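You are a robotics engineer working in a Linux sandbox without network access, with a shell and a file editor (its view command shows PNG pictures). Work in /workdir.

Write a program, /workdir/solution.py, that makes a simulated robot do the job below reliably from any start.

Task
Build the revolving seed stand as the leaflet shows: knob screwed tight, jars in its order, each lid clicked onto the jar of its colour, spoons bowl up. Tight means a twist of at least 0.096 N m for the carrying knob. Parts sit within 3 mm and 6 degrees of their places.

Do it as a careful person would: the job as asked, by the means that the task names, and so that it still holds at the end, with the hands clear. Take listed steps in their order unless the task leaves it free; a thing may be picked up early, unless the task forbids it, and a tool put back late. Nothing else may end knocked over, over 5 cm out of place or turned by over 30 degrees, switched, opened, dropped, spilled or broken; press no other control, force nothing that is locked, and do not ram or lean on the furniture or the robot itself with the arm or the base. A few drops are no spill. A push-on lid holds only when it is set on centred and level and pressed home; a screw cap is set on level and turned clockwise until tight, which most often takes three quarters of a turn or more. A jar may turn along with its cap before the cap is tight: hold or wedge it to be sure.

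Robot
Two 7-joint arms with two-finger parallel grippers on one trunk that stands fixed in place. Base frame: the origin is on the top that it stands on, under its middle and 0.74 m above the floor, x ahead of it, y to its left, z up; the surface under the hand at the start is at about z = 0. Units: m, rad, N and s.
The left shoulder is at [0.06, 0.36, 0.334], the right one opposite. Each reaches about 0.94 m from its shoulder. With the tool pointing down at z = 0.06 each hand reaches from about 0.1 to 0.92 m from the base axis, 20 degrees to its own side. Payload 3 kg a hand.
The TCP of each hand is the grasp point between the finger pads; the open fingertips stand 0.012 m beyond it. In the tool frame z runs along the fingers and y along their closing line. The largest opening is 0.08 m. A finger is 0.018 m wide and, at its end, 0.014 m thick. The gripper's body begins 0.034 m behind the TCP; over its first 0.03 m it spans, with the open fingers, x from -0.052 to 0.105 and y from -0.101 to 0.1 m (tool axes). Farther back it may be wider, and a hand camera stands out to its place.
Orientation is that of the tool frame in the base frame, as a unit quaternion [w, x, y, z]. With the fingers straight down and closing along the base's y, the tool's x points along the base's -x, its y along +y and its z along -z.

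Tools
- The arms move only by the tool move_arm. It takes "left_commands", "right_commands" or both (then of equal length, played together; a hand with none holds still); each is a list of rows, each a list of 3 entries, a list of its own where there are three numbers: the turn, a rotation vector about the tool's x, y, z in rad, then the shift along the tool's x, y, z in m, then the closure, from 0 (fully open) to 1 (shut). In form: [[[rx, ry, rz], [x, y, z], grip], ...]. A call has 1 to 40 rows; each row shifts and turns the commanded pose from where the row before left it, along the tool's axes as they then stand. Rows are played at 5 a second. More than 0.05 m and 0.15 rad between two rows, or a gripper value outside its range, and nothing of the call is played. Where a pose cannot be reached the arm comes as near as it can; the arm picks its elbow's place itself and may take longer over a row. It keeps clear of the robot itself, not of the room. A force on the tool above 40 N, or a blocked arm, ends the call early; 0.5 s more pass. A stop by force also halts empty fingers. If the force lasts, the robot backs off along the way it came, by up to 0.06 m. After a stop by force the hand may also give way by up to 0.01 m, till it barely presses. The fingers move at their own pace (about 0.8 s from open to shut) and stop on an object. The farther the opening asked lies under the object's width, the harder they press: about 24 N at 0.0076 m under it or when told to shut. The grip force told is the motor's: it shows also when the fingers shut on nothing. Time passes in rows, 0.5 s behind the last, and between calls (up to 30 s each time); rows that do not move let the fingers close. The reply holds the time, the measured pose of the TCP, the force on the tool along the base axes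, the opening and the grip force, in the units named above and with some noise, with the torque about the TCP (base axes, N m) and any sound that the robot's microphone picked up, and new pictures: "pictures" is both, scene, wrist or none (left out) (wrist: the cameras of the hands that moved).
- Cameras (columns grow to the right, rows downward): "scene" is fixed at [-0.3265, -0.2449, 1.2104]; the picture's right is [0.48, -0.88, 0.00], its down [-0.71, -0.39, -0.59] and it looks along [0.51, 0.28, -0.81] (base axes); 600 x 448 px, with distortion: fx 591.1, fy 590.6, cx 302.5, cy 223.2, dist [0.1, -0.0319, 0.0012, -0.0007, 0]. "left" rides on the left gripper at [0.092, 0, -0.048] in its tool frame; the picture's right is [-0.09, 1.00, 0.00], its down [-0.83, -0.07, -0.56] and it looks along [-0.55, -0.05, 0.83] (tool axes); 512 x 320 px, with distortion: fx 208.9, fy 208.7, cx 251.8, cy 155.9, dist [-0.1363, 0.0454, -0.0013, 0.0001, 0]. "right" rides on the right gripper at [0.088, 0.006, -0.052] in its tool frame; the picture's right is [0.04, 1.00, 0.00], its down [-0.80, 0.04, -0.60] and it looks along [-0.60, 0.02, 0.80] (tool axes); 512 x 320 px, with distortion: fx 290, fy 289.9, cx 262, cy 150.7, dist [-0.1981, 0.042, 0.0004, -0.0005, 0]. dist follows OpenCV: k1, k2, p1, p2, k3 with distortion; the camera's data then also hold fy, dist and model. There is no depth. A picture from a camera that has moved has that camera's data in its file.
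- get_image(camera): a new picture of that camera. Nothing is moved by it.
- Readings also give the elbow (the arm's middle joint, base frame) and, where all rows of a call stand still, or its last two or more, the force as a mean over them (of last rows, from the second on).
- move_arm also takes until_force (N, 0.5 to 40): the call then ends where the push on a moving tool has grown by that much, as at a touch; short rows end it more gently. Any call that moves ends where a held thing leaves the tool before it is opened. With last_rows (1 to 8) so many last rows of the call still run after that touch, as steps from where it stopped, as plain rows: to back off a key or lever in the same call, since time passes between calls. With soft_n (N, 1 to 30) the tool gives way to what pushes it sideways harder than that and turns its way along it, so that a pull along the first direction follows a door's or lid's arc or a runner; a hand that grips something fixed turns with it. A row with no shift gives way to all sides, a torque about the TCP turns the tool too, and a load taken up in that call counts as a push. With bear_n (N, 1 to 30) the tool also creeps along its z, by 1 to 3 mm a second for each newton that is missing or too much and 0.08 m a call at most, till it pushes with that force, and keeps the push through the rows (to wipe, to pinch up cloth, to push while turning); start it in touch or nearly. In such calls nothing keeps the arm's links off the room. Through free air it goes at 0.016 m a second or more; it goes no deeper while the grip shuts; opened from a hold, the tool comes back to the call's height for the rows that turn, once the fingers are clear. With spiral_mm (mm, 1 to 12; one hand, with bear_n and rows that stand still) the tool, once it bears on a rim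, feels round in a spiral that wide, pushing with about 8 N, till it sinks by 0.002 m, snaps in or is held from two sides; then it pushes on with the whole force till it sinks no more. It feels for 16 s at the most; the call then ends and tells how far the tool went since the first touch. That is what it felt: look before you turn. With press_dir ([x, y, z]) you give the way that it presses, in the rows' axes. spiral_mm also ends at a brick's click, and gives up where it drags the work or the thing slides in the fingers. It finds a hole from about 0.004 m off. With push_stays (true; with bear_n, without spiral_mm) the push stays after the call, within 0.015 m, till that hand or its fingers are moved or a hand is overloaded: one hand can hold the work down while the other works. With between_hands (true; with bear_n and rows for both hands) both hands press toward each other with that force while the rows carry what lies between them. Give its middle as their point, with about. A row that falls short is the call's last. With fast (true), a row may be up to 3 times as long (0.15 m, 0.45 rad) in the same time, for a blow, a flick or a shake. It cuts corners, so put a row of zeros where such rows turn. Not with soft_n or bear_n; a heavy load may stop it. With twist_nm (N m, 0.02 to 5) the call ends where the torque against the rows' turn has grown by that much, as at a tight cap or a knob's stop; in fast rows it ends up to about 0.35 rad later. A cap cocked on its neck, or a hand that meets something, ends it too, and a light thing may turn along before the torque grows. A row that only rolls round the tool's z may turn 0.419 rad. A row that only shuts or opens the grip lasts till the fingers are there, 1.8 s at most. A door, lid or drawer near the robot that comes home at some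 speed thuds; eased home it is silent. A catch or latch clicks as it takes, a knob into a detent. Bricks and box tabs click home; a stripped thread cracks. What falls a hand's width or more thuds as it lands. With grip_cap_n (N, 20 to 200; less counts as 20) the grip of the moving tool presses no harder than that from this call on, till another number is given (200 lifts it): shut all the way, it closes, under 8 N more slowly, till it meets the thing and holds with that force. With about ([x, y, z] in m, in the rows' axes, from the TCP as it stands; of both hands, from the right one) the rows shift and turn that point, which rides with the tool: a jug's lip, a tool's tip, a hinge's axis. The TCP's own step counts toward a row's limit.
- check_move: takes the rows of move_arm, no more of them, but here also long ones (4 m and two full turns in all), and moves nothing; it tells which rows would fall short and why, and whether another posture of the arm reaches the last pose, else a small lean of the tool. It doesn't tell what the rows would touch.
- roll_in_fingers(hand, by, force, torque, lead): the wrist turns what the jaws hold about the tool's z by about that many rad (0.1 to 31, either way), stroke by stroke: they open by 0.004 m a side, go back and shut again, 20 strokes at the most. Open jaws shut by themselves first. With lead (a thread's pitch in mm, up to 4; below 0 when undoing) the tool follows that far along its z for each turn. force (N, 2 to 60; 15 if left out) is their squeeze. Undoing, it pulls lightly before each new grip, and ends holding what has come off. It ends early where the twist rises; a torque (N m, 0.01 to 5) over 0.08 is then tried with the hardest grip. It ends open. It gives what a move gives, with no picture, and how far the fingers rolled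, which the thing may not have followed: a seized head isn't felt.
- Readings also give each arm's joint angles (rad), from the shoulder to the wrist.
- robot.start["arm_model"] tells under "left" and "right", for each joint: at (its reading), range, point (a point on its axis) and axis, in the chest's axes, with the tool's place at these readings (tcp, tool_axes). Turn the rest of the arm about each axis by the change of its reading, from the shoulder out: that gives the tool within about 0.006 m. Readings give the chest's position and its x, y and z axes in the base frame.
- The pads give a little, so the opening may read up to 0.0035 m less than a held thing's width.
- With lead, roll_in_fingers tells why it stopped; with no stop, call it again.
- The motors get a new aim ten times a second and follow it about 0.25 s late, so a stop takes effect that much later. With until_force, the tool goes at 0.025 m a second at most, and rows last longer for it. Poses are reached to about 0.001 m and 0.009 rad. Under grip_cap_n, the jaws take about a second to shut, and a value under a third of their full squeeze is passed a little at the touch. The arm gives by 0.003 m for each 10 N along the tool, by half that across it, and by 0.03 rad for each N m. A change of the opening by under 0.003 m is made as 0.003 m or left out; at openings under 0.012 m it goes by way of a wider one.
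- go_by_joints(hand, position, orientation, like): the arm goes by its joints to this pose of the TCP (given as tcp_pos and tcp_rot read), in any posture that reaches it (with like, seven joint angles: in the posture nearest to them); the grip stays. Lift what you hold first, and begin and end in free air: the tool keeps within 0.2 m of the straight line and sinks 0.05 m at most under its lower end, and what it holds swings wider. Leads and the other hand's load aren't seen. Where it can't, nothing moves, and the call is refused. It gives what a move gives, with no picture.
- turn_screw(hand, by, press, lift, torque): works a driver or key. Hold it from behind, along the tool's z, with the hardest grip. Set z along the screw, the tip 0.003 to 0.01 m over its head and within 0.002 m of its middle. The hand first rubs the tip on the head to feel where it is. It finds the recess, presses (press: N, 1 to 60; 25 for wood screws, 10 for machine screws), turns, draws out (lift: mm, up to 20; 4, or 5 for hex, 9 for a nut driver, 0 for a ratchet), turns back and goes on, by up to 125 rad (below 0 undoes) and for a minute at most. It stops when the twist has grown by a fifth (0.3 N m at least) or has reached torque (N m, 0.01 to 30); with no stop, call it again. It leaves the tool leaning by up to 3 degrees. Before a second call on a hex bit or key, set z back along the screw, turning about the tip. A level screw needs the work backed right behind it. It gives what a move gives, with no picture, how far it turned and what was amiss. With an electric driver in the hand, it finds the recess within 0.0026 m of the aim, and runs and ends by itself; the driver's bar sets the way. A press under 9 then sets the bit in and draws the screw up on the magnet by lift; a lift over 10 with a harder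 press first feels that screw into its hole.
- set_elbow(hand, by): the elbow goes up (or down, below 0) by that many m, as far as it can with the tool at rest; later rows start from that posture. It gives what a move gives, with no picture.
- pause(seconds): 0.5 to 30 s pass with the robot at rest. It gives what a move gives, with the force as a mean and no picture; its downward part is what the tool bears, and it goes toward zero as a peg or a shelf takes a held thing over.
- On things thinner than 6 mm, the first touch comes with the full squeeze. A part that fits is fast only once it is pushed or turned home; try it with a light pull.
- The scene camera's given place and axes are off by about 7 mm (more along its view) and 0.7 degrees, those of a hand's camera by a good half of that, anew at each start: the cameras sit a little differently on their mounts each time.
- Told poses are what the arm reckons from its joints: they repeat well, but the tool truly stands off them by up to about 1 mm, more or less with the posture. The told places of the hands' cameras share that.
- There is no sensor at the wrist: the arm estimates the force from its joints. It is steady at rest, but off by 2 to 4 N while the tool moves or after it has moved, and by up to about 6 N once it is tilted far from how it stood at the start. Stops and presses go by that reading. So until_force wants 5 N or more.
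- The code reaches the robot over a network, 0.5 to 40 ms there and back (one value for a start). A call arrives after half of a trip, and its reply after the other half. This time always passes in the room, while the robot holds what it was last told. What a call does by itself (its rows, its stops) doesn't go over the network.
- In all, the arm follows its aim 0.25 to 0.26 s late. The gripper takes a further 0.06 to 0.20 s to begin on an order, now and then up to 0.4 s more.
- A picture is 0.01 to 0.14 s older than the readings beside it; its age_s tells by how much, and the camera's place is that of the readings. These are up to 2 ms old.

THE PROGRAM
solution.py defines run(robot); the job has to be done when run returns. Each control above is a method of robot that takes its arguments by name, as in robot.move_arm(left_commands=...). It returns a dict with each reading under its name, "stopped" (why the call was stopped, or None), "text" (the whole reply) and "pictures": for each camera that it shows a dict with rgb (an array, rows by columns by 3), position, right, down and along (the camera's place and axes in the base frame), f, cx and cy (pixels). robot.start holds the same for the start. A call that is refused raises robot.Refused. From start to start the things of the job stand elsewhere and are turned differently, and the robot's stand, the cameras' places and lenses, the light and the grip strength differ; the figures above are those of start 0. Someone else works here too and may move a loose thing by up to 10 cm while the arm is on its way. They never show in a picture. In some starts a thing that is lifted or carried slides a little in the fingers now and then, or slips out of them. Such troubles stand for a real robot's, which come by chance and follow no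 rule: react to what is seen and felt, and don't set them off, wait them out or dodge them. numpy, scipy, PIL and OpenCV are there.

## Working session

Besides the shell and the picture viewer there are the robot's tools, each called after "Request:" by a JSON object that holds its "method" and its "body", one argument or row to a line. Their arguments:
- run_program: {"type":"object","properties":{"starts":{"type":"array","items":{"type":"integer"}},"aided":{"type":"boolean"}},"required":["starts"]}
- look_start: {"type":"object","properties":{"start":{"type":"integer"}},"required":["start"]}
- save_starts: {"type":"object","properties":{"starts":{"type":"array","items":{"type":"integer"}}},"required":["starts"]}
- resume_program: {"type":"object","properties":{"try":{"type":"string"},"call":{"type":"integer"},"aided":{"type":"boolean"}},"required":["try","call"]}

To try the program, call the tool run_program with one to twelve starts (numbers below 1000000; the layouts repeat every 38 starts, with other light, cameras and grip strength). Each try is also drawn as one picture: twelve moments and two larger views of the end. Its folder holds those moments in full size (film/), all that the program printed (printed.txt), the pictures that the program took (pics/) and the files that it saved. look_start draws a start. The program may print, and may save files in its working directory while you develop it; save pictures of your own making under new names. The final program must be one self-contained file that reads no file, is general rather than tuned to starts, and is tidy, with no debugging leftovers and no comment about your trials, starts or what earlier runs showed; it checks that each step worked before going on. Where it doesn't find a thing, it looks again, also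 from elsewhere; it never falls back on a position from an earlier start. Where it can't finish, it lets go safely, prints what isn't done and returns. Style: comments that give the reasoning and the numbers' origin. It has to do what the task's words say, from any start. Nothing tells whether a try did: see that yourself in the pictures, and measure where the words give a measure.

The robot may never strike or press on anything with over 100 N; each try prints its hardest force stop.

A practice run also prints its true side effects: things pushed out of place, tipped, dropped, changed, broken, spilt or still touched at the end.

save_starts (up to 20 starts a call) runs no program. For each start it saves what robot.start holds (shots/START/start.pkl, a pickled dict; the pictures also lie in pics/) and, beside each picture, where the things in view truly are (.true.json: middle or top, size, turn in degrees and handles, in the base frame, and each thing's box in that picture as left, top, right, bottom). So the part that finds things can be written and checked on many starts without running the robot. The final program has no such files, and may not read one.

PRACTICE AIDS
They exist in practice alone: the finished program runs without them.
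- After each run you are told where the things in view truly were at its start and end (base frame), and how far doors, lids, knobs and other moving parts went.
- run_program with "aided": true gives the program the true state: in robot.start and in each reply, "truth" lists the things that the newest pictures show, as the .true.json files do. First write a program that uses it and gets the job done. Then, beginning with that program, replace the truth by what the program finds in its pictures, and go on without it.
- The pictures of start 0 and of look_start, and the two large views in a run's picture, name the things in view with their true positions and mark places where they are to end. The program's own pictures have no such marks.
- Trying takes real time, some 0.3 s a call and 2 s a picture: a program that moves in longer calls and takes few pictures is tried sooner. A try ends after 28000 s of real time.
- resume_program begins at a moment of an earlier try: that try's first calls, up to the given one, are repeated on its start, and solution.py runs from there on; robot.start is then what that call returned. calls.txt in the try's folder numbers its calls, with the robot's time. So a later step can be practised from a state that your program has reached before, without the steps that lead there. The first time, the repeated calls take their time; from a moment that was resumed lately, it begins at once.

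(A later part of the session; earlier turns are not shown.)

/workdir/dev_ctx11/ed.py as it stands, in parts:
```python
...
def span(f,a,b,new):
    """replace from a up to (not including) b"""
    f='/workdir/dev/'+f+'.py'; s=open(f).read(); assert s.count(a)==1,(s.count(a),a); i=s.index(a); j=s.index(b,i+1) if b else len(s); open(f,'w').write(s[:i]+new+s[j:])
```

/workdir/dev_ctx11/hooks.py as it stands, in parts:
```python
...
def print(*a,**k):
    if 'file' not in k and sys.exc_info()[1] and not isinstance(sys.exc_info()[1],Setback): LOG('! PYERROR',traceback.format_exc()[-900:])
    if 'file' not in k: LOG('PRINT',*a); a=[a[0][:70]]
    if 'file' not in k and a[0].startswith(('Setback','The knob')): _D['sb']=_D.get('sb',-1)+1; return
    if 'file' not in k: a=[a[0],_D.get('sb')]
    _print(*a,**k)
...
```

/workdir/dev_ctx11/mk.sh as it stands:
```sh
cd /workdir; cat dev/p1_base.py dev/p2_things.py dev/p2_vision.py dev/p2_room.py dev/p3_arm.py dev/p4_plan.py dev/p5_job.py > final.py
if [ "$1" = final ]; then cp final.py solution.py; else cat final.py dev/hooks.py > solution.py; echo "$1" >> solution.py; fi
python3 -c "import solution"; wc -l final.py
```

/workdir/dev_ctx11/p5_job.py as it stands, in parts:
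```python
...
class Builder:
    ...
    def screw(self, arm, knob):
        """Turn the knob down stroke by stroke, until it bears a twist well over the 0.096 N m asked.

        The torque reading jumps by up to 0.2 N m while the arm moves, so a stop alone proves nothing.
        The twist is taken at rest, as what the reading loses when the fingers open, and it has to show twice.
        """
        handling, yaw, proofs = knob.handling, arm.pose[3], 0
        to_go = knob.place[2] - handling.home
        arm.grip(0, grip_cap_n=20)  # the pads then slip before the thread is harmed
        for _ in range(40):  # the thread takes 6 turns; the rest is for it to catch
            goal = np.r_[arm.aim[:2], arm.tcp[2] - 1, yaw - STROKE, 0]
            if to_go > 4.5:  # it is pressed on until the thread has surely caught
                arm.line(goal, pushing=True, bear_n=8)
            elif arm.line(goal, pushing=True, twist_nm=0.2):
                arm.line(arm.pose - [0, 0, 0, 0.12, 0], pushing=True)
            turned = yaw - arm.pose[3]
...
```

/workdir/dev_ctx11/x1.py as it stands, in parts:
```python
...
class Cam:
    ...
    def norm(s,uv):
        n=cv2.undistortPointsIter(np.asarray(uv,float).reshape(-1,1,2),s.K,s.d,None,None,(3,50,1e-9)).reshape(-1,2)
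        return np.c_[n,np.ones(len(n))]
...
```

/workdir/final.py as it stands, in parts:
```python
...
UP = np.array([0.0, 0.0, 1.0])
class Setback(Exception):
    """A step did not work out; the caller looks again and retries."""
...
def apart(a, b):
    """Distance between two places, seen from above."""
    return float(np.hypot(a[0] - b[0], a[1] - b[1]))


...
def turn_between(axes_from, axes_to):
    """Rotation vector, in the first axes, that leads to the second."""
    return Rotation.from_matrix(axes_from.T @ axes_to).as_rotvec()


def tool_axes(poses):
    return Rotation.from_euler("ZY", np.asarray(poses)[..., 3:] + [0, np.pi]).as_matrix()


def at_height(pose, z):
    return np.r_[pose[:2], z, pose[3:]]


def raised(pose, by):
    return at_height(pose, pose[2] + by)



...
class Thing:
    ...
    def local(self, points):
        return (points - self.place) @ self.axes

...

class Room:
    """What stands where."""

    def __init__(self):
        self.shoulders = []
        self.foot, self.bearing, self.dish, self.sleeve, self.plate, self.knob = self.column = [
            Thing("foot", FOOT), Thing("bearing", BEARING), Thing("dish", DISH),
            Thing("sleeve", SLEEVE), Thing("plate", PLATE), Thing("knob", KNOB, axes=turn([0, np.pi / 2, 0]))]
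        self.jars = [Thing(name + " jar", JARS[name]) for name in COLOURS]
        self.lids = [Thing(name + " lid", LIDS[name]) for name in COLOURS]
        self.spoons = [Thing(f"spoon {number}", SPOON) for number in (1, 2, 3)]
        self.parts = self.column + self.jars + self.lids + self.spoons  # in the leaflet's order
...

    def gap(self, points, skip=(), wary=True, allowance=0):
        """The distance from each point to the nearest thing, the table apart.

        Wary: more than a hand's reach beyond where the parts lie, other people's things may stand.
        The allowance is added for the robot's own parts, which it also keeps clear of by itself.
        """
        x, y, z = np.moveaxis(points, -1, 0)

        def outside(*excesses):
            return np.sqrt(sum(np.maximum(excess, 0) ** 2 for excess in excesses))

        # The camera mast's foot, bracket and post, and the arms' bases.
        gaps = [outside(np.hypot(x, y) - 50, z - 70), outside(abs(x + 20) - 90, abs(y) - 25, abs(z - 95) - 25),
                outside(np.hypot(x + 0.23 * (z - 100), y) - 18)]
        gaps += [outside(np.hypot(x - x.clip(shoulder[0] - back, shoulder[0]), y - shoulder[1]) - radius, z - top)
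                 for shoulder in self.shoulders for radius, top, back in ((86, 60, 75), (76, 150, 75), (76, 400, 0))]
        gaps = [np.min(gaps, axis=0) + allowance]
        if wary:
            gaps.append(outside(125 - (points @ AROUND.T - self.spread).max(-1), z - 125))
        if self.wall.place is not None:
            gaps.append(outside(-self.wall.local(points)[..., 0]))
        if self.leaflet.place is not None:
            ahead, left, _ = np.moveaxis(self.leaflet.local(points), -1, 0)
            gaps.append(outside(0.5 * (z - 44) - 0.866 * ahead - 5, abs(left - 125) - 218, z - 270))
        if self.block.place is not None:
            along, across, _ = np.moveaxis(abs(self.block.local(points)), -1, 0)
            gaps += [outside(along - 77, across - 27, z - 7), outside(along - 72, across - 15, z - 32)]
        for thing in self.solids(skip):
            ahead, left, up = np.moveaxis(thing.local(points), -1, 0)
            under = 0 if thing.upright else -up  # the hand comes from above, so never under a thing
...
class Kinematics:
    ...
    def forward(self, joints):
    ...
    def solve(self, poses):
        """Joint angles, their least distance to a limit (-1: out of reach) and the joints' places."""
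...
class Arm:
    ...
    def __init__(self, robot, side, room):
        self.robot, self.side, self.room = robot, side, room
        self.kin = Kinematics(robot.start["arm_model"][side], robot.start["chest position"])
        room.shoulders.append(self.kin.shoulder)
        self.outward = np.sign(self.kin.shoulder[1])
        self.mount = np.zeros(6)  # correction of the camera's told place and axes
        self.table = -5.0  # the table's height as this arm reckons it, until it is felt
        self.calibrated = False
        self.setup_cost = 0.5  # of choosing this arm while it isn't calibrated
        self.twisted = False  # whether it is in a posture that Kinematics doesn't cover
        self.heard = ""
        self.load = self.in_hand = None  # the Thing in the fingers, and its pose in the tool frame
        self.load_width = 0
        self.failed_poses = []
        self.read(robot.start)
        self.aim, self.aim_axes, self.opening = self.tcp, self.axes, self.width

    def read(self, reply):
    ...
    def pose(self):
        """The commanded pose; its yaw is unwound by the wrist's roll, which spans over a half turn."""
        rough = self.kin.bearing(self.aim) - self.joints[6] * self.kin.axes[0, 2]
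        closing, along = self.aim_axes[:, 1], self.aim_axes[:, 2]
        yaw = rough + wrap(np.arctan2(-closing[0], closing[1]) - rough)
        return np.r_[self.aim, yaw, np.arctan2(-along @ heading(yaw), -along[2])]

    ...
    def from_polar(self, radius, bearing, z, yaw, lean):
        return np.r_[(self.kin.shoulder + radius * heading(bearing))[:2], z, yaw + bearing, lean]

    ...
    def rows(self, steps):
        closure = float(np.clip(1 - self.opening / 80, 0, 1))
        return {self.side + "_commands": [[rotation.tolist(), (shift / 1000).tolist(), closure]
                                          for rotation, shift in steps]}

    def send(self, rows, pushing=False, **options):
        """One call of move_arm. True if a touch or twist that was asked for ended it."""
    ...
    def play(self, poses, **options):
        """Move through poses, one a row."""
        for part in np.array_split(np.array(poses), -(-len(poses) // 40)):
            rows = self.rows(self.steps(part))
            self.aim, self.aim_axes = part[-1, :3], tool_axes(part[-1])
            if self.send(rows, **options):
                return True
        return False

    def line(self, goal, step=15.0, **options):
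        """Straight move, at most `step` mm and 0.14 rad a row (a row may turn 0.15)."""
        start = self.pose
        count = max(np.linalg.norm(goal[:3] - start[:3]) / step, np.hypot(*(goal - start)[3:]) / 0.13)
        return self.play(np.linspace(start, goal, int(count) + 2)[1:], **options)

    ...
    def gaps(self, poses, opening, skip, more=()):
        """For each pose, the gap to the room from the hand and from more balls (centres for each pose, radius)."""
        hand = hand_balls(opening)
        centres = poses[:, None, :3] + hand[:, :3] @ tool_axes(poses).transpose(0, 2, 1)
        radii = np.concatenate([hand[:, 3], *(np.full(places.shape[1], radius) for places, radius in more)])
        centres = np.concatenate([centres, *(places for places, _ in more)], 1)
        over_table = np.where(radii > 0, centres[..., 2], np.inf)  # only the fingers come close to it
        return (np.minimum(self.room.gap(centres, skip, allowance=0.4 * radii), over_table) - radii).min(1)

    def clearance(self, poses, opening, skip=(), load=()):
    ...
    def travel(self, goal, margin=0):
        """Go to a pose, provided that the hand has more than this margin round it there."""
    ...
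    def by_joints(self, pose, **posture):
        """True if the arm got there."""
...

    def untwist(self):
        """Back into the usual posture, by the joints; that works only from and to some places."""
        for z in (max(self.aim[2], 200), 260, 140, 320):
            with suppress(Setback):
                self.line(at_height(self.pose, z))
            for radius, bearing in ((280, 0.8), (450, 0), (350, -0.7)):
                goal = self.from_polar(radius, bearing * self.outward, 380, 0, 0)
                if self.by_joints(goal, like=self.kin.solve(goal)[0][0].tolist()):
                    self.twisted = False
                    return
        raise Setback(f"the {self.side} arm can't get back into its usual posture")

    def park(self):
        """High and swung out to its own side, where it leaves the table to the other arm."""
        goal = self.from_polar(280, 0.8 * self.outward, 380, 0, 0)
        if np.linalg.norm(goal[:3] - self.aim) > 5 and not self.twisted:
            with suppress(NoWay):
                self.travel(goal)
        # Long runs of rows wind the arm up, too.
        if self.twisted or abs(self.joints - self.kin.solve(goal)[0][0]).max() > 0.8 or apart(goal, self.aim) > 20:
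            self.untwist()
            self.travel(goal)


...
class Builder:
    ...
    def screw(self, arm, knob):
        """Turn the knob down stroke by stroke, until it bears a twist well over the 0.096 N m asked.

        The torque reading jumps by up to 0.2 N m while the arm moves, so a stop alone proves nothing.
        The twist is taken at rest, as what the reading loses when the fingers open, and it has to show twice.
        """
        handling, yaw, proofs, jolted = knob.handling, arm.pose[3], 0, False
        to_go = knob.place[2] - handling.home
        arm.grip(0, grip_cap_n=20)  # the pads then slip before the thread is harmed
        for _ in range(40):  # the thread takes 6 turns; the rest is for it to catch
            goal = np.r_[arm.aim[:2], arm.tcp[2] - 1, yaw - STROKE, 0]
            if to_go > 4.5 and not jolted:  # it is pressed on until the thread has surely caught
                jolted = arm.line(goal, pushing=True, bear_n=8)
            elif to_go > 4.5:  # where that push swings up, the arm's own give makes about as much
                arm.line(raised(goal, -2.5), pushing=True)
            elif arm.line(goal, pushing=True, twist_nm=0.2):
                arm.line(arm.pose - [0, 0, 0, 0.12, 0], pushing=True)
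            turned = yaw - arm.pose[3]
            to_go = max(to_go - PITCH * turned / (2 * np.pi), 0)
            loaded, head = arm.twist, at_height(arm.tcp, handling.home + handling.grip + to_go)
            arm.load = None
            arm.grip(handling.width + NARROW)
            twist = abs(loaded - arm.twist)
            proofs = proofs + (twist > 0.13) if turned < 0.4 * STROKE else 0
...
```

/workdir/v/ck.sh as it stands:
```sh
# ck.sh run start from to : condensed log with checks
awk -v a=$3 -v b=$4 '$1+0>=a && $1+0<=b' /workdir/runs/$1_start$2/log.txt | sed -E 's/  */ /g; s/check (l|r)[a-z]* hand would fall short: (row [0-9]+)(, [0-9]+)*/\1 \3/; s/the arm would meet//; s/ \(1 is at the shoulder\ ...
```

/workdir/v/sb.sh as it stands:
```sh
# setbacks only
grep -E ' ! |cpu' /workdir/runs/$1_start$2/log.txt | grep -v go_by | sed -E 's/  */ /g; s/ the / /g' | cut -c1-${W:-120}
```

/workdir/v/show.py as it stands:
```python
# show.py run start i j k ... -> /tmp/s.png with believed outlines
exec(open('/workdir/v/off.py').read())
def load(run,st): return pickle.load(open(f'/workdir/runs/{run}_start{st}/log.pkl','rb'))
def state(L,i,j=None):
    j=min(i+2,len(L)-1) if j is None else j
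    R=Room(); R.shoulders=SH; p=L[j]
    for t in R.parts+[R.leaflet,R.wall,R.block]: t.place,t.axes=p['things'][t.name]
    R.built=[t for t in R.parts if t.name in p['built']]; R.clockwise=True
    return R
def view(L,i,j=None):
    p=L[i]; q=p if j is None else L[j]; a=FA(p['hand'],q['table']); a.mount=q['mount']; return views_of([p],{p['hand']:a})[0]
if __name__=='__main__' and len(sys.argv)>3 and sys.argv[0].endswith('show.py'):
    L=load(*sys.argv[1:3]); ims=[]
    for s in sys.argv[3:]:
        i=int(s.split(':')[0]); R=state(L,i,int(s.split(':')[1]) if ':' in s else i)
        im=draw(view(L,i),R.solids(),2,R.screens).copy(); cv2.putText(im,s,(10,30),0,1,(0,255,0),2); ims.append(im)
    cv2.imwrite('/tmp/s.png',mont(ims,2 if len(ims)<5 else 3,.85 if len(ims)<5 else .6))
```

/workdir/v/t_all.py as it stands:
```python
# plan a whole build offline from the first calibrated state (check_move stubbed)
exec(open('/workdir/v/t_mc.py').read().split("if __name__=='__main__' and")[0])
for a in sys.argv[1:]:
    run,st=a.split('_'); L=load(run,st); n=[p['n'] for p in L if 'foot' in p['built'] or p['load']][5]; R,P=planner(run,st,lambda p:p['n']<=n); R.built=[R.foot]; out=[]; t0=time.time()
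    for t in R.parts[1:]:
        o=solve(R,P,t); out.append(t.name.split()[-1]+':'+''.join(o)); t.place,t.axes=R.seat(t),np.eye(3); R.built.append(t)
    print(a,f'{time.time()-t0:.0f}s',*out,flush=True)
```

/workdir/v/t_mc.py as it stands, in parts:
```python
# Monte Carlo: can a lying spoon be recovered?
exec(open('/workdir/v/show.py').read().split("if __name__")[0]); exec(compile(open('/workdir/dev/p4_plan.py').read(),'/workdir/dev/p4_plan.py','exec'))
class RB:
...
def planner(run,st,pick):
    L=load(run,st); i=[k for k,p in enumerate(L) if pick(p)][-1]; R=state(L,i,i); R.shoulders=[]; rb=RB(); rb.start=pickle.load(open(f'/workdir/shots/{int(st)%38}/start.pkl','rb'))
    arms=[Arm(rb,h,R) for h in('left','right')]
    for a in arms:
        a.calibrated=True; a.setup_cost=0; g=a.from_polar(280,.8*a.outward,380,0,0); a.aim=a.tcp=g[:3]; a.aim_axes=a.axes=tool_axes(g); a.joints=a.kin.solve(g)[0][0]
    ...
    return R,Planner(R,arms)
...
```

View /workdir/runs/053_start66/film.png

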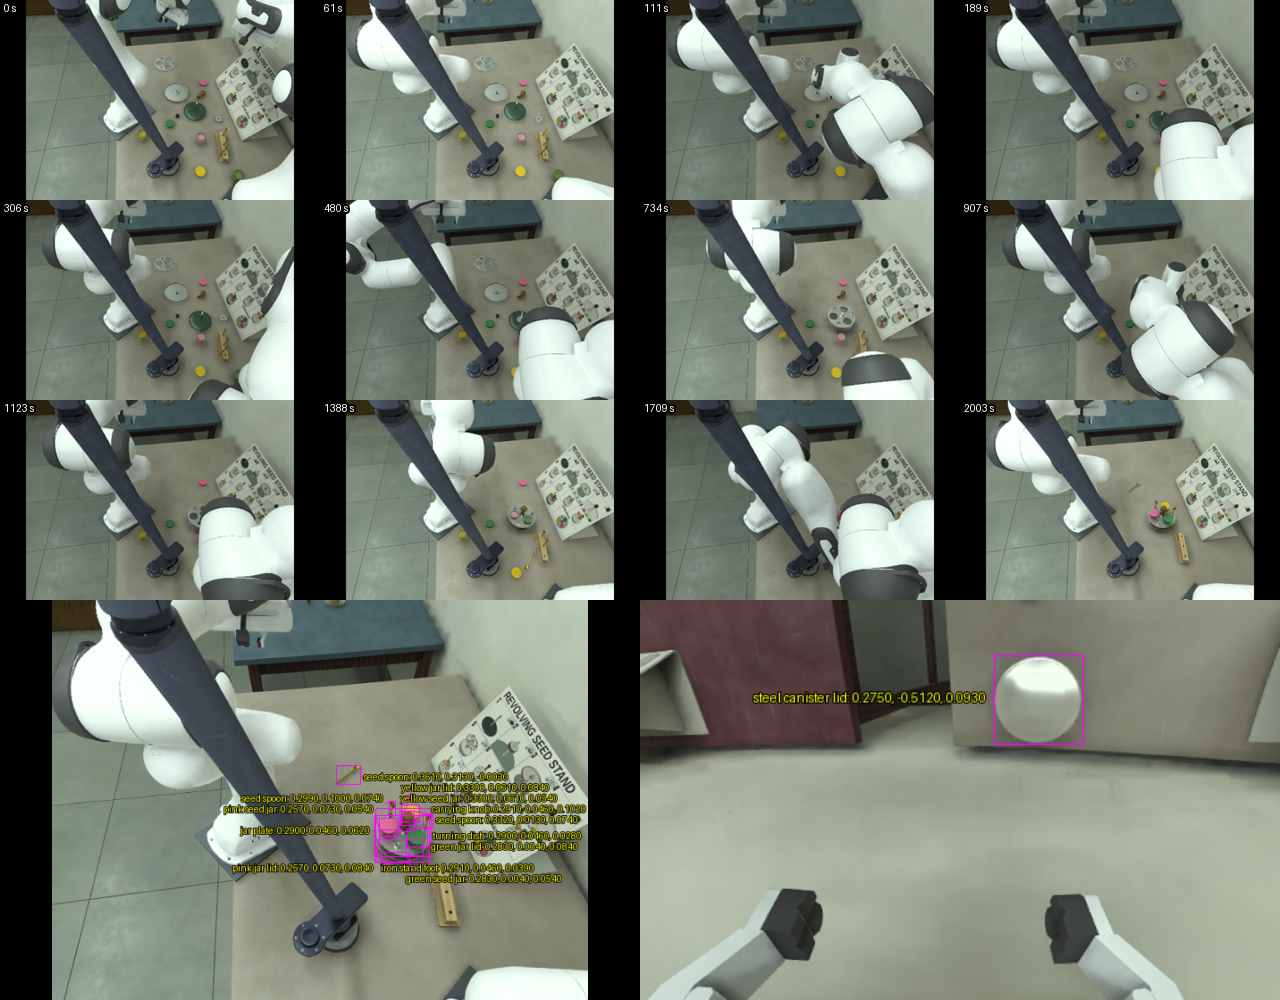

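```bash
cd /workdir; awk '$1+0>=1159 && $1+0<=1167' runs/053_start66/log.txt | sed -E 's/  */ /g' | cut -c1-420; grep -n "go_by_joints" runs/053_start66/log.txt | sed -E 's/  */ /g' | cut -c1-120 | awk 'NR<4 || NR>45' | head -30; grep -n "go_by_joints" dev/hooks.py | cut -c1-300
```

```text
1160 1326.5 . r 38 [ 254. -560.4 374.8] F [0. 2. 0.] M 0.03 w 79.6 0.1 
1161 1327.2 . r 1 [ 254.3 -560.3 374.7] F [-0. 2. 0.] M 0.03 w 79.6 0.0 
1162 1328.8 ! go_by_joints right [-2.72 1.44 2.39 2.64 -0.77 1.81 0.87] clock: 1328.8
1163 1329.8 ! go_by_joints right [-2.54 1.3 2.29 2.58 -0.82 1.95 0.79] clock: 1329.8
1164 1330.8 ! go_by_joints right [-2.54 1.3 2.29 2.58 -0.82 1.95 0.78] clock: 1330.8
1164 1330.8 ! PYERROR ~~^^
1164 1330.8 PRINT Setback: row 1 steps farther than a row can; nothing moved.
1166 1331.5 . r 6 [ 267.6 -558.7 348.1] F [-2. 1. 0.] M -0.01 w 79.6 0.0 the right wrist leant on something, up to 28 N | hardest press of base, trunk or arm so far: 42 N | stopped in row 2 (right hand): the arm was blocked; the commanded pose is now the measured one
1166 1331.5 ! survey the right arm stopped in row 2 (right hand): the arm was blocked score 0.68 pink jar[258.9 71.8 31.3]t0.6 err[1.6 0.8 1.8]T0
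1166 1331.5 PRINT Setback: the right arm stopped in row 2 (right hand): the arm was blocked.
1167 1331.5 ! PYERROR y(np.concatenate([np.linspace(a, b, 2 + int(max(a[2] - b[2], 0) / 9) * (b[2] < 220))[1:]
1167 1331.5 PRINT Setback: row 1 steps farther than a row can; nothing moved.
34: 48 64.3 ! go_by_joints right [ 0.55 -0.61 -0.37 2.46 -0.13 1.71 0.2 ] clock: 64.3
128: 221 284.5 ! go_by_joints left [-2.61 1.53 2.37 2.62 -0.83 1.9 0.95] clock: 284.5
253: 361 487.2 ! go_by_joints left [-2.57 1.59 2.37 2.62 -0.85 1.95 0.98] clock: 487.2
1392:1223 1380.4 ! go_by_joints right [-2.26 1.01 2.39 2.41 -0.61 2.06 0.95] clock: 1380.4
1396:1224 1381.3 ! go_by_joints right [-2.26 1.01 2.39 2.41 -0.61 2.06 0.95] clock: 1381.3
1423:1226 1383.0 ! go_by_joints right [-2.25 1.01 2.39 2.41 -0.61 2.06 0.94] clock: 1383.0
1427:1227 1383.9 ! go_by_joints right [-2.25 1.01 2.38 2.41 -0.61 2.07 0.94] clock: 1383.9
1431:1228 1384.8 ! go_by_joints right [-2.25 1.01 2.38 2.41 -0.61 2.06 0.94] clock: 1384.8
1458:1230 1386.5 ! go_by_joints right [-2.25 1.01 2.38 2.4 -0.6 2.06 0.94] clock: 1386.5
1462:1231 1387.4 ! go_by_joints right [-2.24 1. 2.38 2.41 -0.61 2.06 0.94] clock: 1387.4
1466:1232 1388.3 ! go_by_joints right [-2.24 1. 2.38 2.41 -0.61 2.06 0.93] clock: 1388.3
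1493:1234 1390.0 ! go_by_joints right [-2.24 1. 2.38 2.41 -0.6 2.06 0.93] clock: 1390.0
1497:1235 1391.7 ! go_by_joints right [-2.23 1. 2.38 2.41 -0.6 2.06 0.93] clock: 1391.7
1501:1236 1393.3 ! go_by_joints right [-2.24 1.02 2.4 2.43 -0.58 2.07 0.94] clock: 1393.3
1528:1238 1395.0 ! go_by_joints right [-2.03 0.9 2.29 2.35 -0.52 2.05 0.91] clock: 1395.0
1532:1239 1395.9 ! go_by_joints right [-2.02 0.89 2.29 2.35 -0.52 2.06 0.91] clock: 1395.9
1536:1240 1396.8 ! go_by_joints right [-2.02 0.89 2.29 2.35 -0.52 2.06 0.9 ] clock: 1396.8
1563:1242 1398.5 ! go_by_joints right [-2.01 0.89 2.28 2.35 -0.52 2.05 0.9 ] clock: 1398.5
1567:1243 1401.6 ! go_by_joints right [-2.01 0.88 2.28 2.34 -0.52 2.05 0.9 ] clock: 1401.6
1571:1244 1404.8 ! go_by_joints right [-0.89 0.28 1.42 2.24 -0.85 2.23 -0.02] clock: 1404.8
1904:1640 1755.0 ! go_by_joints left [ 0.45 -1.47 -0.76 2.63 -0.79 1.83 0.9 ] clock: 1755.0
2220:2062 1992.7 ! go_by_joints right [-2.58 1.57 2.36 2.62 -0.85 1.93 0.98] clock: 1992.7
2224:2063 1993.5 ! go_by_joints right [-2.46 1.34 2.28 2.57 -0.89 2.03 1.02] clock: 1993.5
2228:2064 1994.4 ! go_by_joints right [-2.46 1.34 2.28 2.57 -0.9 2.03 1.02] clock: 1994.4
2277:2069 1997.3 ! go_by_joints right [-2.38 1.23 2.41 2.4 -0.76 2.1 1.03] clock: 1997.3
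2281:2070 1998.2 ! go_by_joints right [-2.38 1.23 2.41 2.4 -0.76 2.1 1.03] clock: 1998.2
2285:2071 1999.1 ! go_by_joints right [-2.38 1.23 2.41 2.4 -0.76 2.1 1.03] clock: 1999.1
2334:2076 2001.6 ! go_by_joints right [-2.37 1.22 2.41 2.39 -0.75 2.1 1.03] clock: 2001.6
2338:2077 2002.5 ! go_by_joints right [-2.37 1.22 2.41 2.39 -0.75 2.11 1.02] clock: 2002.5
2342:2078 2003.4 ! go_by_joints right [-2.37 1.22 2.41 2.39 -0.75 2.1 1.02] clock: 2003.4
33:            if name=='go_by_joints': LOG('! go_by_joints',k['hand'],_D['B'].arms[k['hand']=='right'].joints,r['text'][:100])
```

```bash
cd /workdir; grep -c "go_by_joints" runs/0[45]*_start*/log.txt | grep -v ":0"; W=135 sh v/sb.sh 053 66 | tail -12; sh v/ck.sh 053 85 640 652 | cut -c1-200
```

```text
runs/043_start32/log.txt:1
runs/043_start35/log.txt:1
runs/044_start32/log.txt:6
runs/045_start10/log.txt:6
runs/045_start11/log.txt:11
runs/045_start14/log.txt:5
runs/045_start16/log.txt:11
runs/045_start17/log.txt:3
runs/045_start18/log.txt:14
runs/045_start32/log.txt:7
runs/045_start35/log.txt:3
runs/045_start8/log.txt:7
runs/045_start9/log.txt:14
runs/046_start9/log.txt:16
runs/047_start10/log.txt:5
runs/047_start16/log.txt:4
runs/048_start19/log.txt:3
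runs/048_start20/log.txt:6
runs/048_start21/log.txt:6
runs/048_start23/log.txt:4
runs/048_start24/log.txt:1
runs/048_start25/log.txt:3
runs/048_start26/log.txt:4
runs/048_start27/log.txt:3
runs/048_start28/log.txt:3
runs/048_start29/log.txt:4
runs/048_start30/log.txt:5
runs/048_start8/log.txt:6
runs/049_start20/log.txt:5
runs/049_start28/log.txt:7
runs/049_start31/log.txt:2
runs/049_start33/log.txt:1
runs/049_start34/log.txt:5
runs/049_start36/log.txt:3
runs/049_start38/log.txt:1
runs/049_start40/log.txt:3
runs/049_start41/log.txt:5
runs/049_start42/log.txt:7
runs/049_start43/log.txt:4
runs/049_start44/log.txt:7
runs/050_start39/log.txt:6
runs/050_start45/log.txt:3
runs/050_start46/log.txt:5
runs/050_start47/log.txt:4
runs/050_start49/log.txt:5
runs/050_start50/log.txt:1
runs/050_start51/log.txt:7
runs/050_start52/log.txt:2
runs/050_start53/log.txt:8
runs/050_start55/log.txt:38
runs/050_start56/log.txt:12
runs/050_start60/log.txt:8
runs/051_start48/log.txt:5
runs/051_start51/log.txt:6
runs/051_start54/log.txt:8
runs/051_start56/log.txt:7
runs/051_start57/log.txt:3
runs/051_start58/log.txt:4
runs/051_start59/log.txt:4
runs/051_start61/log.txt:7
runs/051_start62/log.txt:3
runs/051_start63/log.txt:4
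runs/051_start64/log.txt:3
runs/051_start65/log.txt:7
runs/052_start54/log.txt:6
runs/052_start65/log.txt:6
runs/052_start66/log.txt:4
runs/052_start67/log.txt:4
runs/052_start68/log.txt:5
runs/052_start69/log.txt:3
runs/052_start70/log.txt:4
runs/052_start71/log.txt:5
runs/052_start72/log.txt:4
runs/052_start73/log.txt:6
runs/052_start74/log.txt:3
runs/052_start75/log.txt:4
runs/053_start66/log.txt:72
runs/053_start71/log.txt:7
runs/053_start76/log.txt:2
runs/053_start77/log.txt:5
runs/053_start78/log.txt:17
runs/053_start79/log.txt:5
runs/053_start80/log.txt:5
runs/053_start81/log.txt:6
runs/053_start82/log.txt:3
runs/053_start83/log.txt:5
runs/053_start84/log.txt:4
runs/053_start85/log.txt:3
1224 1381.3 ! PYERROR ~~^^
1228 1384.8 ! PYERROR ~~^^
1232 1388.3 ! PYERROR ~~^^
1236 1393.3 ! PYERROR ~~^^
1240 1396.8 ! PYERROR ~~^^
2064 1994.4 ! PYERROR ~~^^
2066 1995.6 ! survey right arm stopped in row 4 (right hand): arm was blocked score 0.13 spoon 3[307. 306.6 8. ]t0.6 err[-54.1 -6.9 55.
2067 1995.6 ! PYERROR y(np.concatenate([np.linspace(a, b, 2 + int(max(a[2] - b[2], 0) / 9) * (b[2] < 220))[1:]
2071 1999.1 ! PYERROR ~~^^
2073 1999.9 ! survey right arm stopped in row 2 (right hand): arm was blocked score 0.13 spoon 3[307. 306.6 8. ]t0.6 err[-54.1 -6.9 55.
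2074 1999.9 ! PYERROR y(np.concatenate([np.linspace(a, b, 2 + int(max(a[2] - b[2], 0) / 9) * (b[2] < 220))[1:]
2078 2003.4 < cpu 355
 645 751.2 > take === sleeve left [ 353.7 -428.5 16.2 -0.5 -0.4] -> [ 342.7 -113.2 60.7 -3.4 -0.4] seat=True
 647 759.9 . l 34 [ 523.7 -239.6 377.3] F [ 0. 0. -0.] M -0.05 w 36.0 0.0 
 648 762.3 . l 34 [ 378.6 -421.5 380.9] F [-0. 9. 0.] M -0.44 w 36.0 0.1 LIMIT 55 N 
 648 762.3 ! take the left arm LIMIT 55 N 
 648 762.3 PRINT Setback: the left arm LIMIT 55 N 
 650 766.0 . l 15 [ 77.9 81.2 379.5] F [-2. 1. -1.] M -0.03 w 20.0 0.2 
 651 766.0 . pic 90
```

```bash
cd /workdir; for s in 71 77 78 81; do grep "go_by_joints" runs/053_start$s/log.txt | sed -E "s/  */ /g; s/clock.*//; s/! go_by_joints//; s/^/$s/"; done; cat > v/t_x.py <<'E'
exec(open('/workdir/v/t_mc.py').read().split("if __name__=='__main__' and")[0])
R,P=planner('053','66',lambda p:p['n']<=1160); a=P.arms[1]; print(a.joints.round(2),a.kin.low,a.kin.high)
q=np.array([-2.72,1.44,2.39,2.64,-0.77,1.81,0.87])
qs=np.linspace(q,a.joints,9); t,ax,pts,_=a.kin.forward(qs)
for i in range(9): print(t[i].round(),ax[i][:,2].round(2),'elbow',pts[i,3].round(),'wrist',pts[i,5].round(), R.gap(pts[i,5]).round())
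E
OMP_NUM_THREADS=1 python3 v/t_x.py
```

```text
71 6 9.7  right [ 0.14 -1.21 -0.66 2.67 -0.61 1.6 0.65] 
71 248 293.6  left [-2.72 1.43 2.39 2.63 -0.77 1.8 0.87] 
71 425 352.3  right [-2.69 1.46 2.39 2.63 -0.78 1.83 0.89] 
71 623 433.9  right [ 0.07 -1.17 -0.61 2.67 -0.56 1.56 0.6 ] 
71 922 612.7  left [-2.74 1.42 2.4 2.63 -0.76 1.79 0.86] 
711424 1171.3  left [-2.73 1.43 2.4 2.63 -0.76 1.8 0.86] 
711493 1250.6  right [-2.7 1.44 2.39 2.62 -0.78 1.82 0.88] 
77 261 326.6  left [ 0.43 -1.44 -0.76 2.63 -0.78 1.81 0.88] 
77 583 594.6  right [-2.69 1.45 2.38 2.63 -0.79 1.82 0.89] 
77 950 1020.6  left [-2.7 1.45 2.39 2.63 -0.78 1.82 0.89] 
771015 1095.8  right [-2.73 1.42 2.4 2.63 -0.76 1.79 0.87] 
771618 1675.1  left [ 0.45 -1.46 -0.76 2.63 -0.79 1.83 0.89] 
78 6 12.0  right [ 0.17 -1.23 -0.67 2.67 -0.62 1.61 0.68] 
78 52 68.8  right [-0.32 -0.61 0.36 2.46 0.13 1.71 -0.18] 
78 513 411.5  right [ 0.35 -1.37 -0.75 2.65 -0.74 1.74 0.82] 
781230 1106.3  left [ 0.05 -1.17 -0.62 2.69 -0.56 1.54 0.6 ] 
781378 1260.9  right [-2.73 1.44 2.39 2.64 -0.77 1.8 0.87] 
781379 1262.2  right [-2.31 0.94 2.34 2.56 -0.98 1.82 0.18] 
781380 1263.6  right [-2.26 0.92 2.32 2.55 -0.94 1.79 0.21] 
781382 1267.3  right [-2.21 0.88 2.3 2.56 -0.96 1.77 0.21] 
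781383 1268.4  right [-1.45 -0.14 1.28 2.61 -0.6 1.94 -0.03] 
781384 1269.3  right [-1.43 -0.16 1.26 2.61 -0.58 1.93 -0.04] 
781386 1271.2  right [-1.43 -0.16 1.26 2.61 -0.58 1.93 -0.04] 
781387 1272.2  right [-1.42 -0.18 1.25 2.62 -0.56 1.91 -0.05] 
781388 1273.1  right [-1.41 -0.19 1.24 2.62 -0.56 1.9 -0.05] 
781390 1275.0  right [-1.41 -0.18 1.24 2.62 -0.56 1.9 -0.05] 
781391 1276.0  right [-1.4 -0.21 1.23 2.62 -0.54 1.89 -0.05] 
781392 1280.1  right [-1.4 -0.21 1.22 2.62 -0.53 1.88 -0.05] 
782053 1875.4  left [-2.73 1.44 2.39 2.65 -0.77 1.8 0.87] 
81 272 288.1  left [-2.63 1.5 2.38 2.61 -0.81 1.89 0.94] 
81 518 396.7  right [-0. -1.12 -0.59 2.68 -0.52 1.52 0.55] 
81 649 497.6  left [-2.6 1.54 2.38 2.61 -0.83 1.92 0.96] 
81 854 648.5  right [-2.66 1.48 2.38 2.62 -0.8 1.85 0.92] 
811482 1305.4  right [ 1.68 1.05 -2.65 2.69 0.43 1.46 -0.45] 
811555 1382.2  right [-2.72 1.42 2.4 2.62 -0.76 1.8 0.87] 
[-0.8  -0.92  0.    2.71  0.    1.35 -0.  ] [-2.86 -1.73 -2.86  0.1  -2.86 -0.58 -3.65] [2.86 1.73 2.86 3.04 2.86 3.12 2.08]
[ 254. -559.  375.] [-0. -0. -1.] elbow [-196. -537.  435.] wrist [ 167. -566.  582.] 164.0
[ 286. -500.  276.] [-0.37  0.16 -0.91] elbow [-110. -583.  502.] wrist [ 282. -558.  493.] 77.0
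[ 264. -462.  199.] [-0.67  0.21 -0.71] elbow [ -17. -587.  556.] wrist [ 339. -533.  399.] 46.0
[ 223. -460.  155.] [-0.84  0.21 -0.5 ] elbow [  63. -551.  599.] wrist [ 349. -523.  331.] 44.0
[ 192. -487.  148.] [-0.88  0.23 -0.41] elbow [ 114. -484.  631.] wrist [ 338. -535.  313.] 45.0
[ 185. -526.  174.] [-0.84  0.24 -0.48] elbow [ 126. -398.  652.] wrist [ 324. -550.  349.] 47.0
[ 203. -559.  226.] [-0.71  0.19 -0.68] elbow [  94. -311.  655.] wrist [ 306. -549.  425.] 63.0
[ 232. -571.  298.] [-0.43  0.08 -0.9 ] elbow [  20. -244.  637.] wrist [ 266. -525.  515.] 109.0
[ 255. -561.  380.] [ 0. -0. -1.] elbow [ -80. -216.  592.] wrist [ 194. -498.  587.] 183.0
```

```bash
cd /workdir; sh v/ck.sh 053 71 988 1012 | cut -c1-130; sh v/ck.sh 053 84 664 716 | grep -v " [lr] 1 " | cut -c1-130; for s in 66 78; do grep -c "leant" runs/053_start$s/log.txt; grep -o "hardest press.*N" runs/053_start$s/log.txt | tail -1| cut -c1-60; done
```

```text
 988 652.8 . l 3 [350.4 77.6 149.4] F [-1. -1. -1.] M -0.04 w 29.0 25.8 
 988 652.8 < see_stand 0.57 foot[351.2 76.8 0.6]t0.2 err[ 0. -0.1 1. ]T0 plate yaw -86.6 t0.1 [-0.27 0.19 59.34]
 990 656.1 . l 2 [350.6 77.2 149.3] F [-1. -1. -1.] M -0.04 w 29.0 25.9 
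 990 656.1 > see_load [ 0.13 -0. 48.21] [ 0. 0. -1.]
 991 656.1 . pic 64
 991 656.1 < see_load 0.62 [ 0.13 -0. 48.21] [ 0. 0. -1.] knob[350.6 77.1 103.2]t0.2 err[ 0.5 0.1 -0.1]T0
 992 657.4 . l 3 {uf7} [350.7 77.3 140.4] F [-0. -2. -0.] M 0.06 w 29.0 25.6 
 993 659.5 . l 8 {uf7} [351.9 77.1 133.2] F [ 1. -2. -2.] M -0.04 w 28.8 25.8 stopped in row 8 (left hand): touch
 993 659.5 < start miss [1. 0.1 7.3]
 994 660.2 . l 1 {'grip_cap_n': 20} [351.8 77.1 133.3] F [ 4. -2. -5.] M -0.01 w 28.8 26.2 
 995 661.2 . l 17 {'bear_n': 8} [351.9 76.8 132.3] F [-3. 1. 5.] M -0.12 w 29.4 26.7 LIMIT 71 N 
 996 662.5 . l 1 [351.9 76.8 132.3] F [ 0. -2. -0.] M -0.1 w 38.4 0.0 
 997 663.2 . l 1 [351.8 76.5 133.1] F [-0. -2. -1.] M -0.03 w 38.4 0.1 
 998 664.3 . l 1 [351.6 76.7 132.9] F [-2. -1. -0.] M -0.02 w 28.8 17.8 
 999 668.3 . l 17 [352. 76. 131.9] F [-11. 7. 19.] M -0.2 w 29.1 18.1 
1000 670.4 . l 1 [351.9 76.1 131.9] F [-1. -1. -1.] M -0.03 w 37.9 0.0 
1001 674.4 . l 17 [352.1 77.3 132.4] F [-1. -0. -1.] M -0.02 w 37.9 0.0 
1002 675.3 . l 1 [351.8 76.3 132.7] F [-1. -1. -1.] M 0.01 w 37.9 0.1 
1003 676.4 . l 1 [351.3 76.2 132.2] F [-1. 1. -1.] M -0.06 w 28.8 17.4 
1004 680.3 . l 17 [352.2 76. 131.5] F [-8. 6. 12.] M -0.12 w 28.8 18.6 
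1005 682.5 . l 1 [352.1 76.2 131.4] F [-0. -2. -1.] M -0.1 w 37.9 0.0 
1006 686.5 . l 17 [351.4 75.8 133. ] F [-0. -3. -1.] M -0.05 w 37.9 0.0 
1007 687.2 . l 1 [352.5 76.2 131.9] F [-1. -2. -0.] M -0.02 w 37.9 0.0 
1008 688.3 . l 1 [352.1 76.5 131.7] F [-3. 3. 2.] M -0.06 w 29.1 17.8 
1009 692.2 . l 17 [352.1 76.1 131.1] F [-4. 3. 7.] M -0.01 w 29.1 18.2 
1010 694.0 . l 1 [352.2 76.2 131. ] F [-0. -2. -1.] M -0.04 w 38.2 0.0 
1011 698.0 . l 17 [352.8 76.5 132.5] F [ 0. -1. -2.] M 0.01 w 38.2 0.2 
1012 698.7 . l 1 [351.7 76. 131.4] F [-0. -2. -2.] M 0.02 w 38.2 0.1 
 664 596.2 . l 2 [443.3 -98.5 99.1] F [ 2. -1. -1.] M 0.03 w 46.5 0.0 
 664 596.2 < see_part 0.61 knob[442.8 -99. -0. ]t0.0 err[-0.2 0. 1. ]T0
 666 599.7 . l 11 {uf7} [443.8 -98. 39.6] F [-0. 0. -1.] M 0.24 w 46.5 0.0 
 669 603.6 . l 6 [442.1 -98.5 75. ] F [ 2. -0. -1.] M 0.0 w 28.7 41.1 
 671 607.7 . l 18 [307.4 112.8 143.5] F [ 0. 1. -1.] M 0.19 w 28.7 41.0 
 672 607.7 . pic 61
 674 610.3 . l 10 [379.1 42.3 143.8] F [ 2. 0. -2.] M 0.0 w 28.7 41.2 
 675 610.3 . pic 62
 677 611.5 . l 3 [343.1 77.8 143.8] F [ 1. -0. -1.] M 0.12 w 28.7 40.7 
 677 611.5 < see_stand 0.59 foot[343.5 77.3 1.2]t0.1 err[-0.5 0.2 2.9]T0 plate yaw 85.0 t0.2 [-0.14 -0.15 59.46]
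 679 614.9 . l 2 [343.3 77.7 143.9] F [ 1. 0. -1.] M 0.1 w 28.7 41.5 
 679 614.9 > see_load [-0.1 0. 48.61] [-0. -0. -1.]
 680 614.9 . pic 63
 680 614.9 < see_load 0.64 [-0.1 0. 48.61] [-0. -0. -1.] knob[343.5 77.7 103.1]t0.2 err[-0.5 -0.2 2.1]T0
 681 616.2 . l 3 {uf7} [343.8 77.1 135.1] F [2. 0. 0.] M 0.15 w 28.7 40.8 
 682 618.0 . l 8 {uf7} [343.3 77.1 129.2] F [0. 1. 1.] M 0.08 w 28.7 41.1 stopped in row 6 (left hand): touch
 682 618.0 < start miss [-0. 0. 8.6]
 684 622.6 . l 17 {'bear_n': 8} [343.9 76.1 125.1] F [-2. 5. 4.] M 0.14 w 29.3 22.4 LIMIT 68 N 
 686 627.5 . l 13 [343.5 75.7 128. ] F [ 1. 1. -2.] M 0.0 w 38.2 0.0 
 688 632.8 . l 17 [343.2 75.8 125. ] F [-0. 1. 6.] M 0.06 w 28.9 17.3 
 690 638.1 . l 17 [343.7 76.7 127.7] F [ 1. 1. -0.] M -0.08 w 38.0 0.0 
 693 644.3 . l 17 [344.1 75. 124.4] F [-11. 14. 28.] M 0.17 w 29.3 18.5 
 695 650.4 . l 17 [344.2 75.4 126.1] F [ 1. 2. -1.] M 0.01 w 38.2 0.0 
 699 657.0 . l 17 [344.3 74.8 124. ] F [-11. 11. 22.] M 0.15 w 29.3 18.8 
 701 663.2 . l 17 [343.9 75.5 125.3] F [ 0. -0. -2.] M 0.06 w 38.2 0.0 
 704 669.2 . l 17 [344.7 74.5 123.7] F [-11. 14. 26.] M 0.02 w 29.3 18.7 
 706 675.4 . l 17 [344.4 74.4 125.2] F [ 2. -1. -2.] M 0.06 w 38.1 0.0 
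 709 681.6 . l 17 [345.2 75.1 123.4] F [-5. 5. 4.] M 0.14 w 29.1 19.2 LIMIT 41 N 
 711 688.1 . l 17 [345.5 74.3 126.8] F [ 1. 2. -0.] M 0.1 w 38.1 0.1 
10
hardest press of base, trunk or arm so far: 42 N
1
hardest press of base, trunk or arm so far: 38 N
```

```bash
cd /workdir; python3 - <<'E'
import sys; sys.path.insert(0,'/workdir/dev'); from ed import *
sub('p5_job','''        handling, yaw, proofs, jolted = knob.handling, arm.pose[3], 0, False
''','''        handling, yaw, proofs = knob.handling, arm.pose[3], 0
''')
span('p5_job','''            if to_go > 4.5 and not jolted:''','''            elif arm.line(goal, pushing=True, twist_nm''','''            if to_go > 4.5:  # until the thread has surely caught, it is pressed on: 2 mm of the arm's give are 7 N
                arm.line(raised(goal, -1), pushing=True)
''')
sub('p3_arm','''        self.mount = np.zeros(6)''','''        # It waits high and swung out to its own side, where it leaves the table to the other arm.
        self.home = self.from_polar(280, 0.8 * self.outward, 380, 0, 0)
        self.mount = np.zeros(6)''')
sub('p3_arm','''        """Move through poses, one a row."""
''','''        """Move through poses, one a row."""
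        askew = turn_between(self.aim_axes, tool_axes(self.pose))
        if count := min(int(np.linalg.norm(askew) / 0.07), 40):  # a move by the joints was cut short
            self.aim_axes = tool_axes(self.pose)
            self.send(self.rows([(askew / count, 0 * UP)] * count))
''')
sub('p3_arm','''        return (np.minimum(self.room.gap(centres, skip, allowance=0.4 * radii), over_table) - radii).min(1)
''','''        # The other hand waits at the mirror image of this one's home; with its camera it is 120 mm round.
        x, y, z = np.moveaxis(centres - self.home[:3] * [1, -1, 1], -1, 0)
        other_hand = outside(np.hypot(x, y) - 120, -z - 12)
        return (np.min([self.room.gap(centres, skip, allowance=0.4 * radii), over_table, other_hand], 0) - radii).min(1)
''')
span('p3_arm','''    def untwist(self):''','''ZZZ''' if 0 else '''    def park(self):''','''    def in_usual_posture(self, pose):
        return apart(pose, self.aim) < 20 and abs(self.joints - self.kin.solve(pose)[0][0]).max() < 0.8

    def into_usual_posture(self, pose):
        return self.by_joints(pose, like=self.kin.solve(pose)[0][0].tolist()) and self.in_usual_posture(pose)

    def untwist(self):
        """Back into the usual posture, by the joints; that works only from and to some places.

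        The tool may swing 200 mm wide on the way, and the hand reaches 120 mm beyond it: the wall has to be farther.
        """
        goals = [self.from_polar(radius, bearing * self.outward, 380, 0, 0)
                 for radius, bearing in ((280, 0.8), (450, 0), (350, -0.7), (300, -1))]
        goals = [goal for goal in goals if self.room.to_wall(goal[:3]) > 320] or goals[-1:]
        if self.room.to_wall(self.aim) < 320:
            with suppress(NoWay):
                self.travel(goals[0])
        for z in (max(self.aim[2], 200), 260, 140, 320):
            with suppress(Setback):
                self.line(at_height(self.pose, z))
            if any(map(self.into_usual_posture, goals)):
                self.twisted = False
                return
        raise Setback(f"the {self.side} arm can't get back into its usual posture")

''')
s=open('/workdir/dev/p3_arm.py').read(); i=s.index('    def park(self):')
s=s[:i]+'''    def park(self):
        if np.linalg.norm(self.home[:3] - self.aim) > 5 and not self.twisted:
            with suppress(NoWay):
                self.travel(self.home)
        if self.twisted or not self.in_usual_posture(self.home):  # long runs of rows wind the arm up, too
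            self.untwist()
            if not (self.in_usual_posture(self.home) or self.into_usual_posture(self.home)):
                self.travel(self.home)
'''
open('/workdir/dev/p3_arm.py','w').write(s)
sub('p2_room','''
        def outside(*excesses):
            return np.sqrt(sum(np.maximum(excess, 0) ** 2 for excess in excesses))

''','')
sub('p2_room','''

class Room:
''','''

def outside(*excesses):
    """The distance from a body, given by how much each of its bounds is passed."""
    return np.sqrt(sum(np.maximum(excess, 0) ** 2 for excess in excesses))


class Room:
''')
sub('p2_room','''        if self.wall.place is not None:
            gaps.append(outside(-self.wall.local(points)[..., 0]))
''','''        gaps.append(self.to_wall(points))
''')
sub('p2_room','''    def gap(self, points''','''    def to_wall(self, points):
        return np.full(points.shape[:-1], np.inf) if self.wall.place is None else -self.wall.local(points)[..., 0]

    def gap(self, points''')
E
sh dev/mk.sh; awk 'length>120' final.py; sed -n '/def gap(self/,/if self.leaflet/p' dev/p2_room.py; cat > v/t_x.py <<'E'
exec(open('/workdir/v/t_mc.py').read().split("if __name__=='__main__' and")[0])
import glob
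seen=set()
for d in sorted(glob.glob('/workdir/runs/0[45]*_start*/log.pkl'),reverse=True):
    run,st=d.split('/')[3].split('_start')
    if int(st)%38 in seen: continue
    try: R,P=planner(run,st,lambda p:p['n']<=200)
    except Exception as e: continue
    seen.add(int(st)%38); o=[int(R.to_wall(a.home[:3])) for a in P.arms]
    print(int(st)%38,o,[[int(R.to_wall(a.from_polar(r,b*a.outward,380,0,0)[:3])) for r,b in((450,0),(350,-.7),(300,-1))] for a,x in zip(P.arms,o) if x<320] or '',end='; ')
E
OMP_NUM_THREADS=1 python3 v/t_x.py
```

```text
2126 final.py
    def gap(self, points, skip=(), wary=True, allowance=0):
        """The distance from each point to the nearest thing, the table apart.

        Wary: more than a hand's reach beyond where the parts lie, other people's things may stand.
        The allowance is added for the robot's own parts, which it also keeps clear of by itself.
        """
        x, y, z = np.moveaxis(points, -1, 0)
        # The camera mast's foot, bracket and post, and the arms' bases.
        gaps = [outside(np.hypot(x, y) - 50, z - 70), outside(abs(x + 20) - 90, abs(y) - 25, abs(z - 95) - 25),
                outside(np.hypot(x + 0.23 * (z - 100), y) - 18)]
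        gaps += [outside(np.hypot(x - x.clip(shoulder[0] - back, shoulder[0]), y - shoulder[1]) - radius, z - top)
                 for shoulder in self.shoulders for radius, top, back in ((86, 60, 75), (76, 150, 75), (76, 400, 0))]
        gaps = [np.min(gaps, axis=0) + allowance]
        if wary:
            gaps.append(outside(125 - (points @ AROUND.T - self.spread).max(-1), z - 125))
        gaps.append(self.to_wall(points))
        if self.leaflet.place is not None:
9 [600, 441] ; 8 [575, 490] ; 7 [682, 418] ; 6 [448, 621] ; 5 [453, 647] ; 4 [426, 518] ; 3 [450, 598] ; 2 [737, 118] [[16, 292, 395]]; 1 [463, 644] ; 0 [625, 487] ; 33 [616, 331] ; 28 [767, 96] [[12, 293, 393]]; 37 [604, 455] ; 36 [522, 592] ; 35 [623, 405] ; 34 [559, 383] ; 32 [719, 149] [[31, 303, 408]]; 31 [542, 587] ; 30 [559, 494] ; 29 [485, 607] ; 27 [482, 437] ; 16 [504, 520] ; 26 [545, 504] ; 25 [619, 383] ; 24 [666, 414] ; 23 [640, 374] ; 21 [549, 500] ; 20 [347, 640] ; 19 [632, 441] ; 18 [475, 578] ; 13 [357, 635] ; 10 [616, 490] ; 22 [472, 527] ; 17 [512, 622] ; 15 [590, 347] ; 14 [508, 523] ; 12 [606, 394] ; 11 [533, 429] ; 
```

```bash
cd /workdir; OMP_NUM_THREADS=1 timeout 550 python3 v/t_all.py 053_85 053_84 2>&1 | cut -c1-400
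```

```text
053_85 20s bearing:S0.7 dish:S0.7 sleeve:S0.0 plate:S0.4 knob:r0.4yellow jarr0.6r0.6S0.0 jar:S0.4 jar:S0.0 jar:S0.4 lid:S0.4 lid:S0.4 lid:S0.4 1:S0.8 2:S0.0 3:S0.0
053_84 13s bearing:S0.7 dish:S0.7 sleeve:S0.4 plate:S0.0 knob:r0.6r0.6S0.0 jar:S-0.5 jar:S0.4 jar:S0.4 lid:S0.4 lid:S0.0 lid:S-0.5 1:S0.0 2:S0.0 3:S0.0
```

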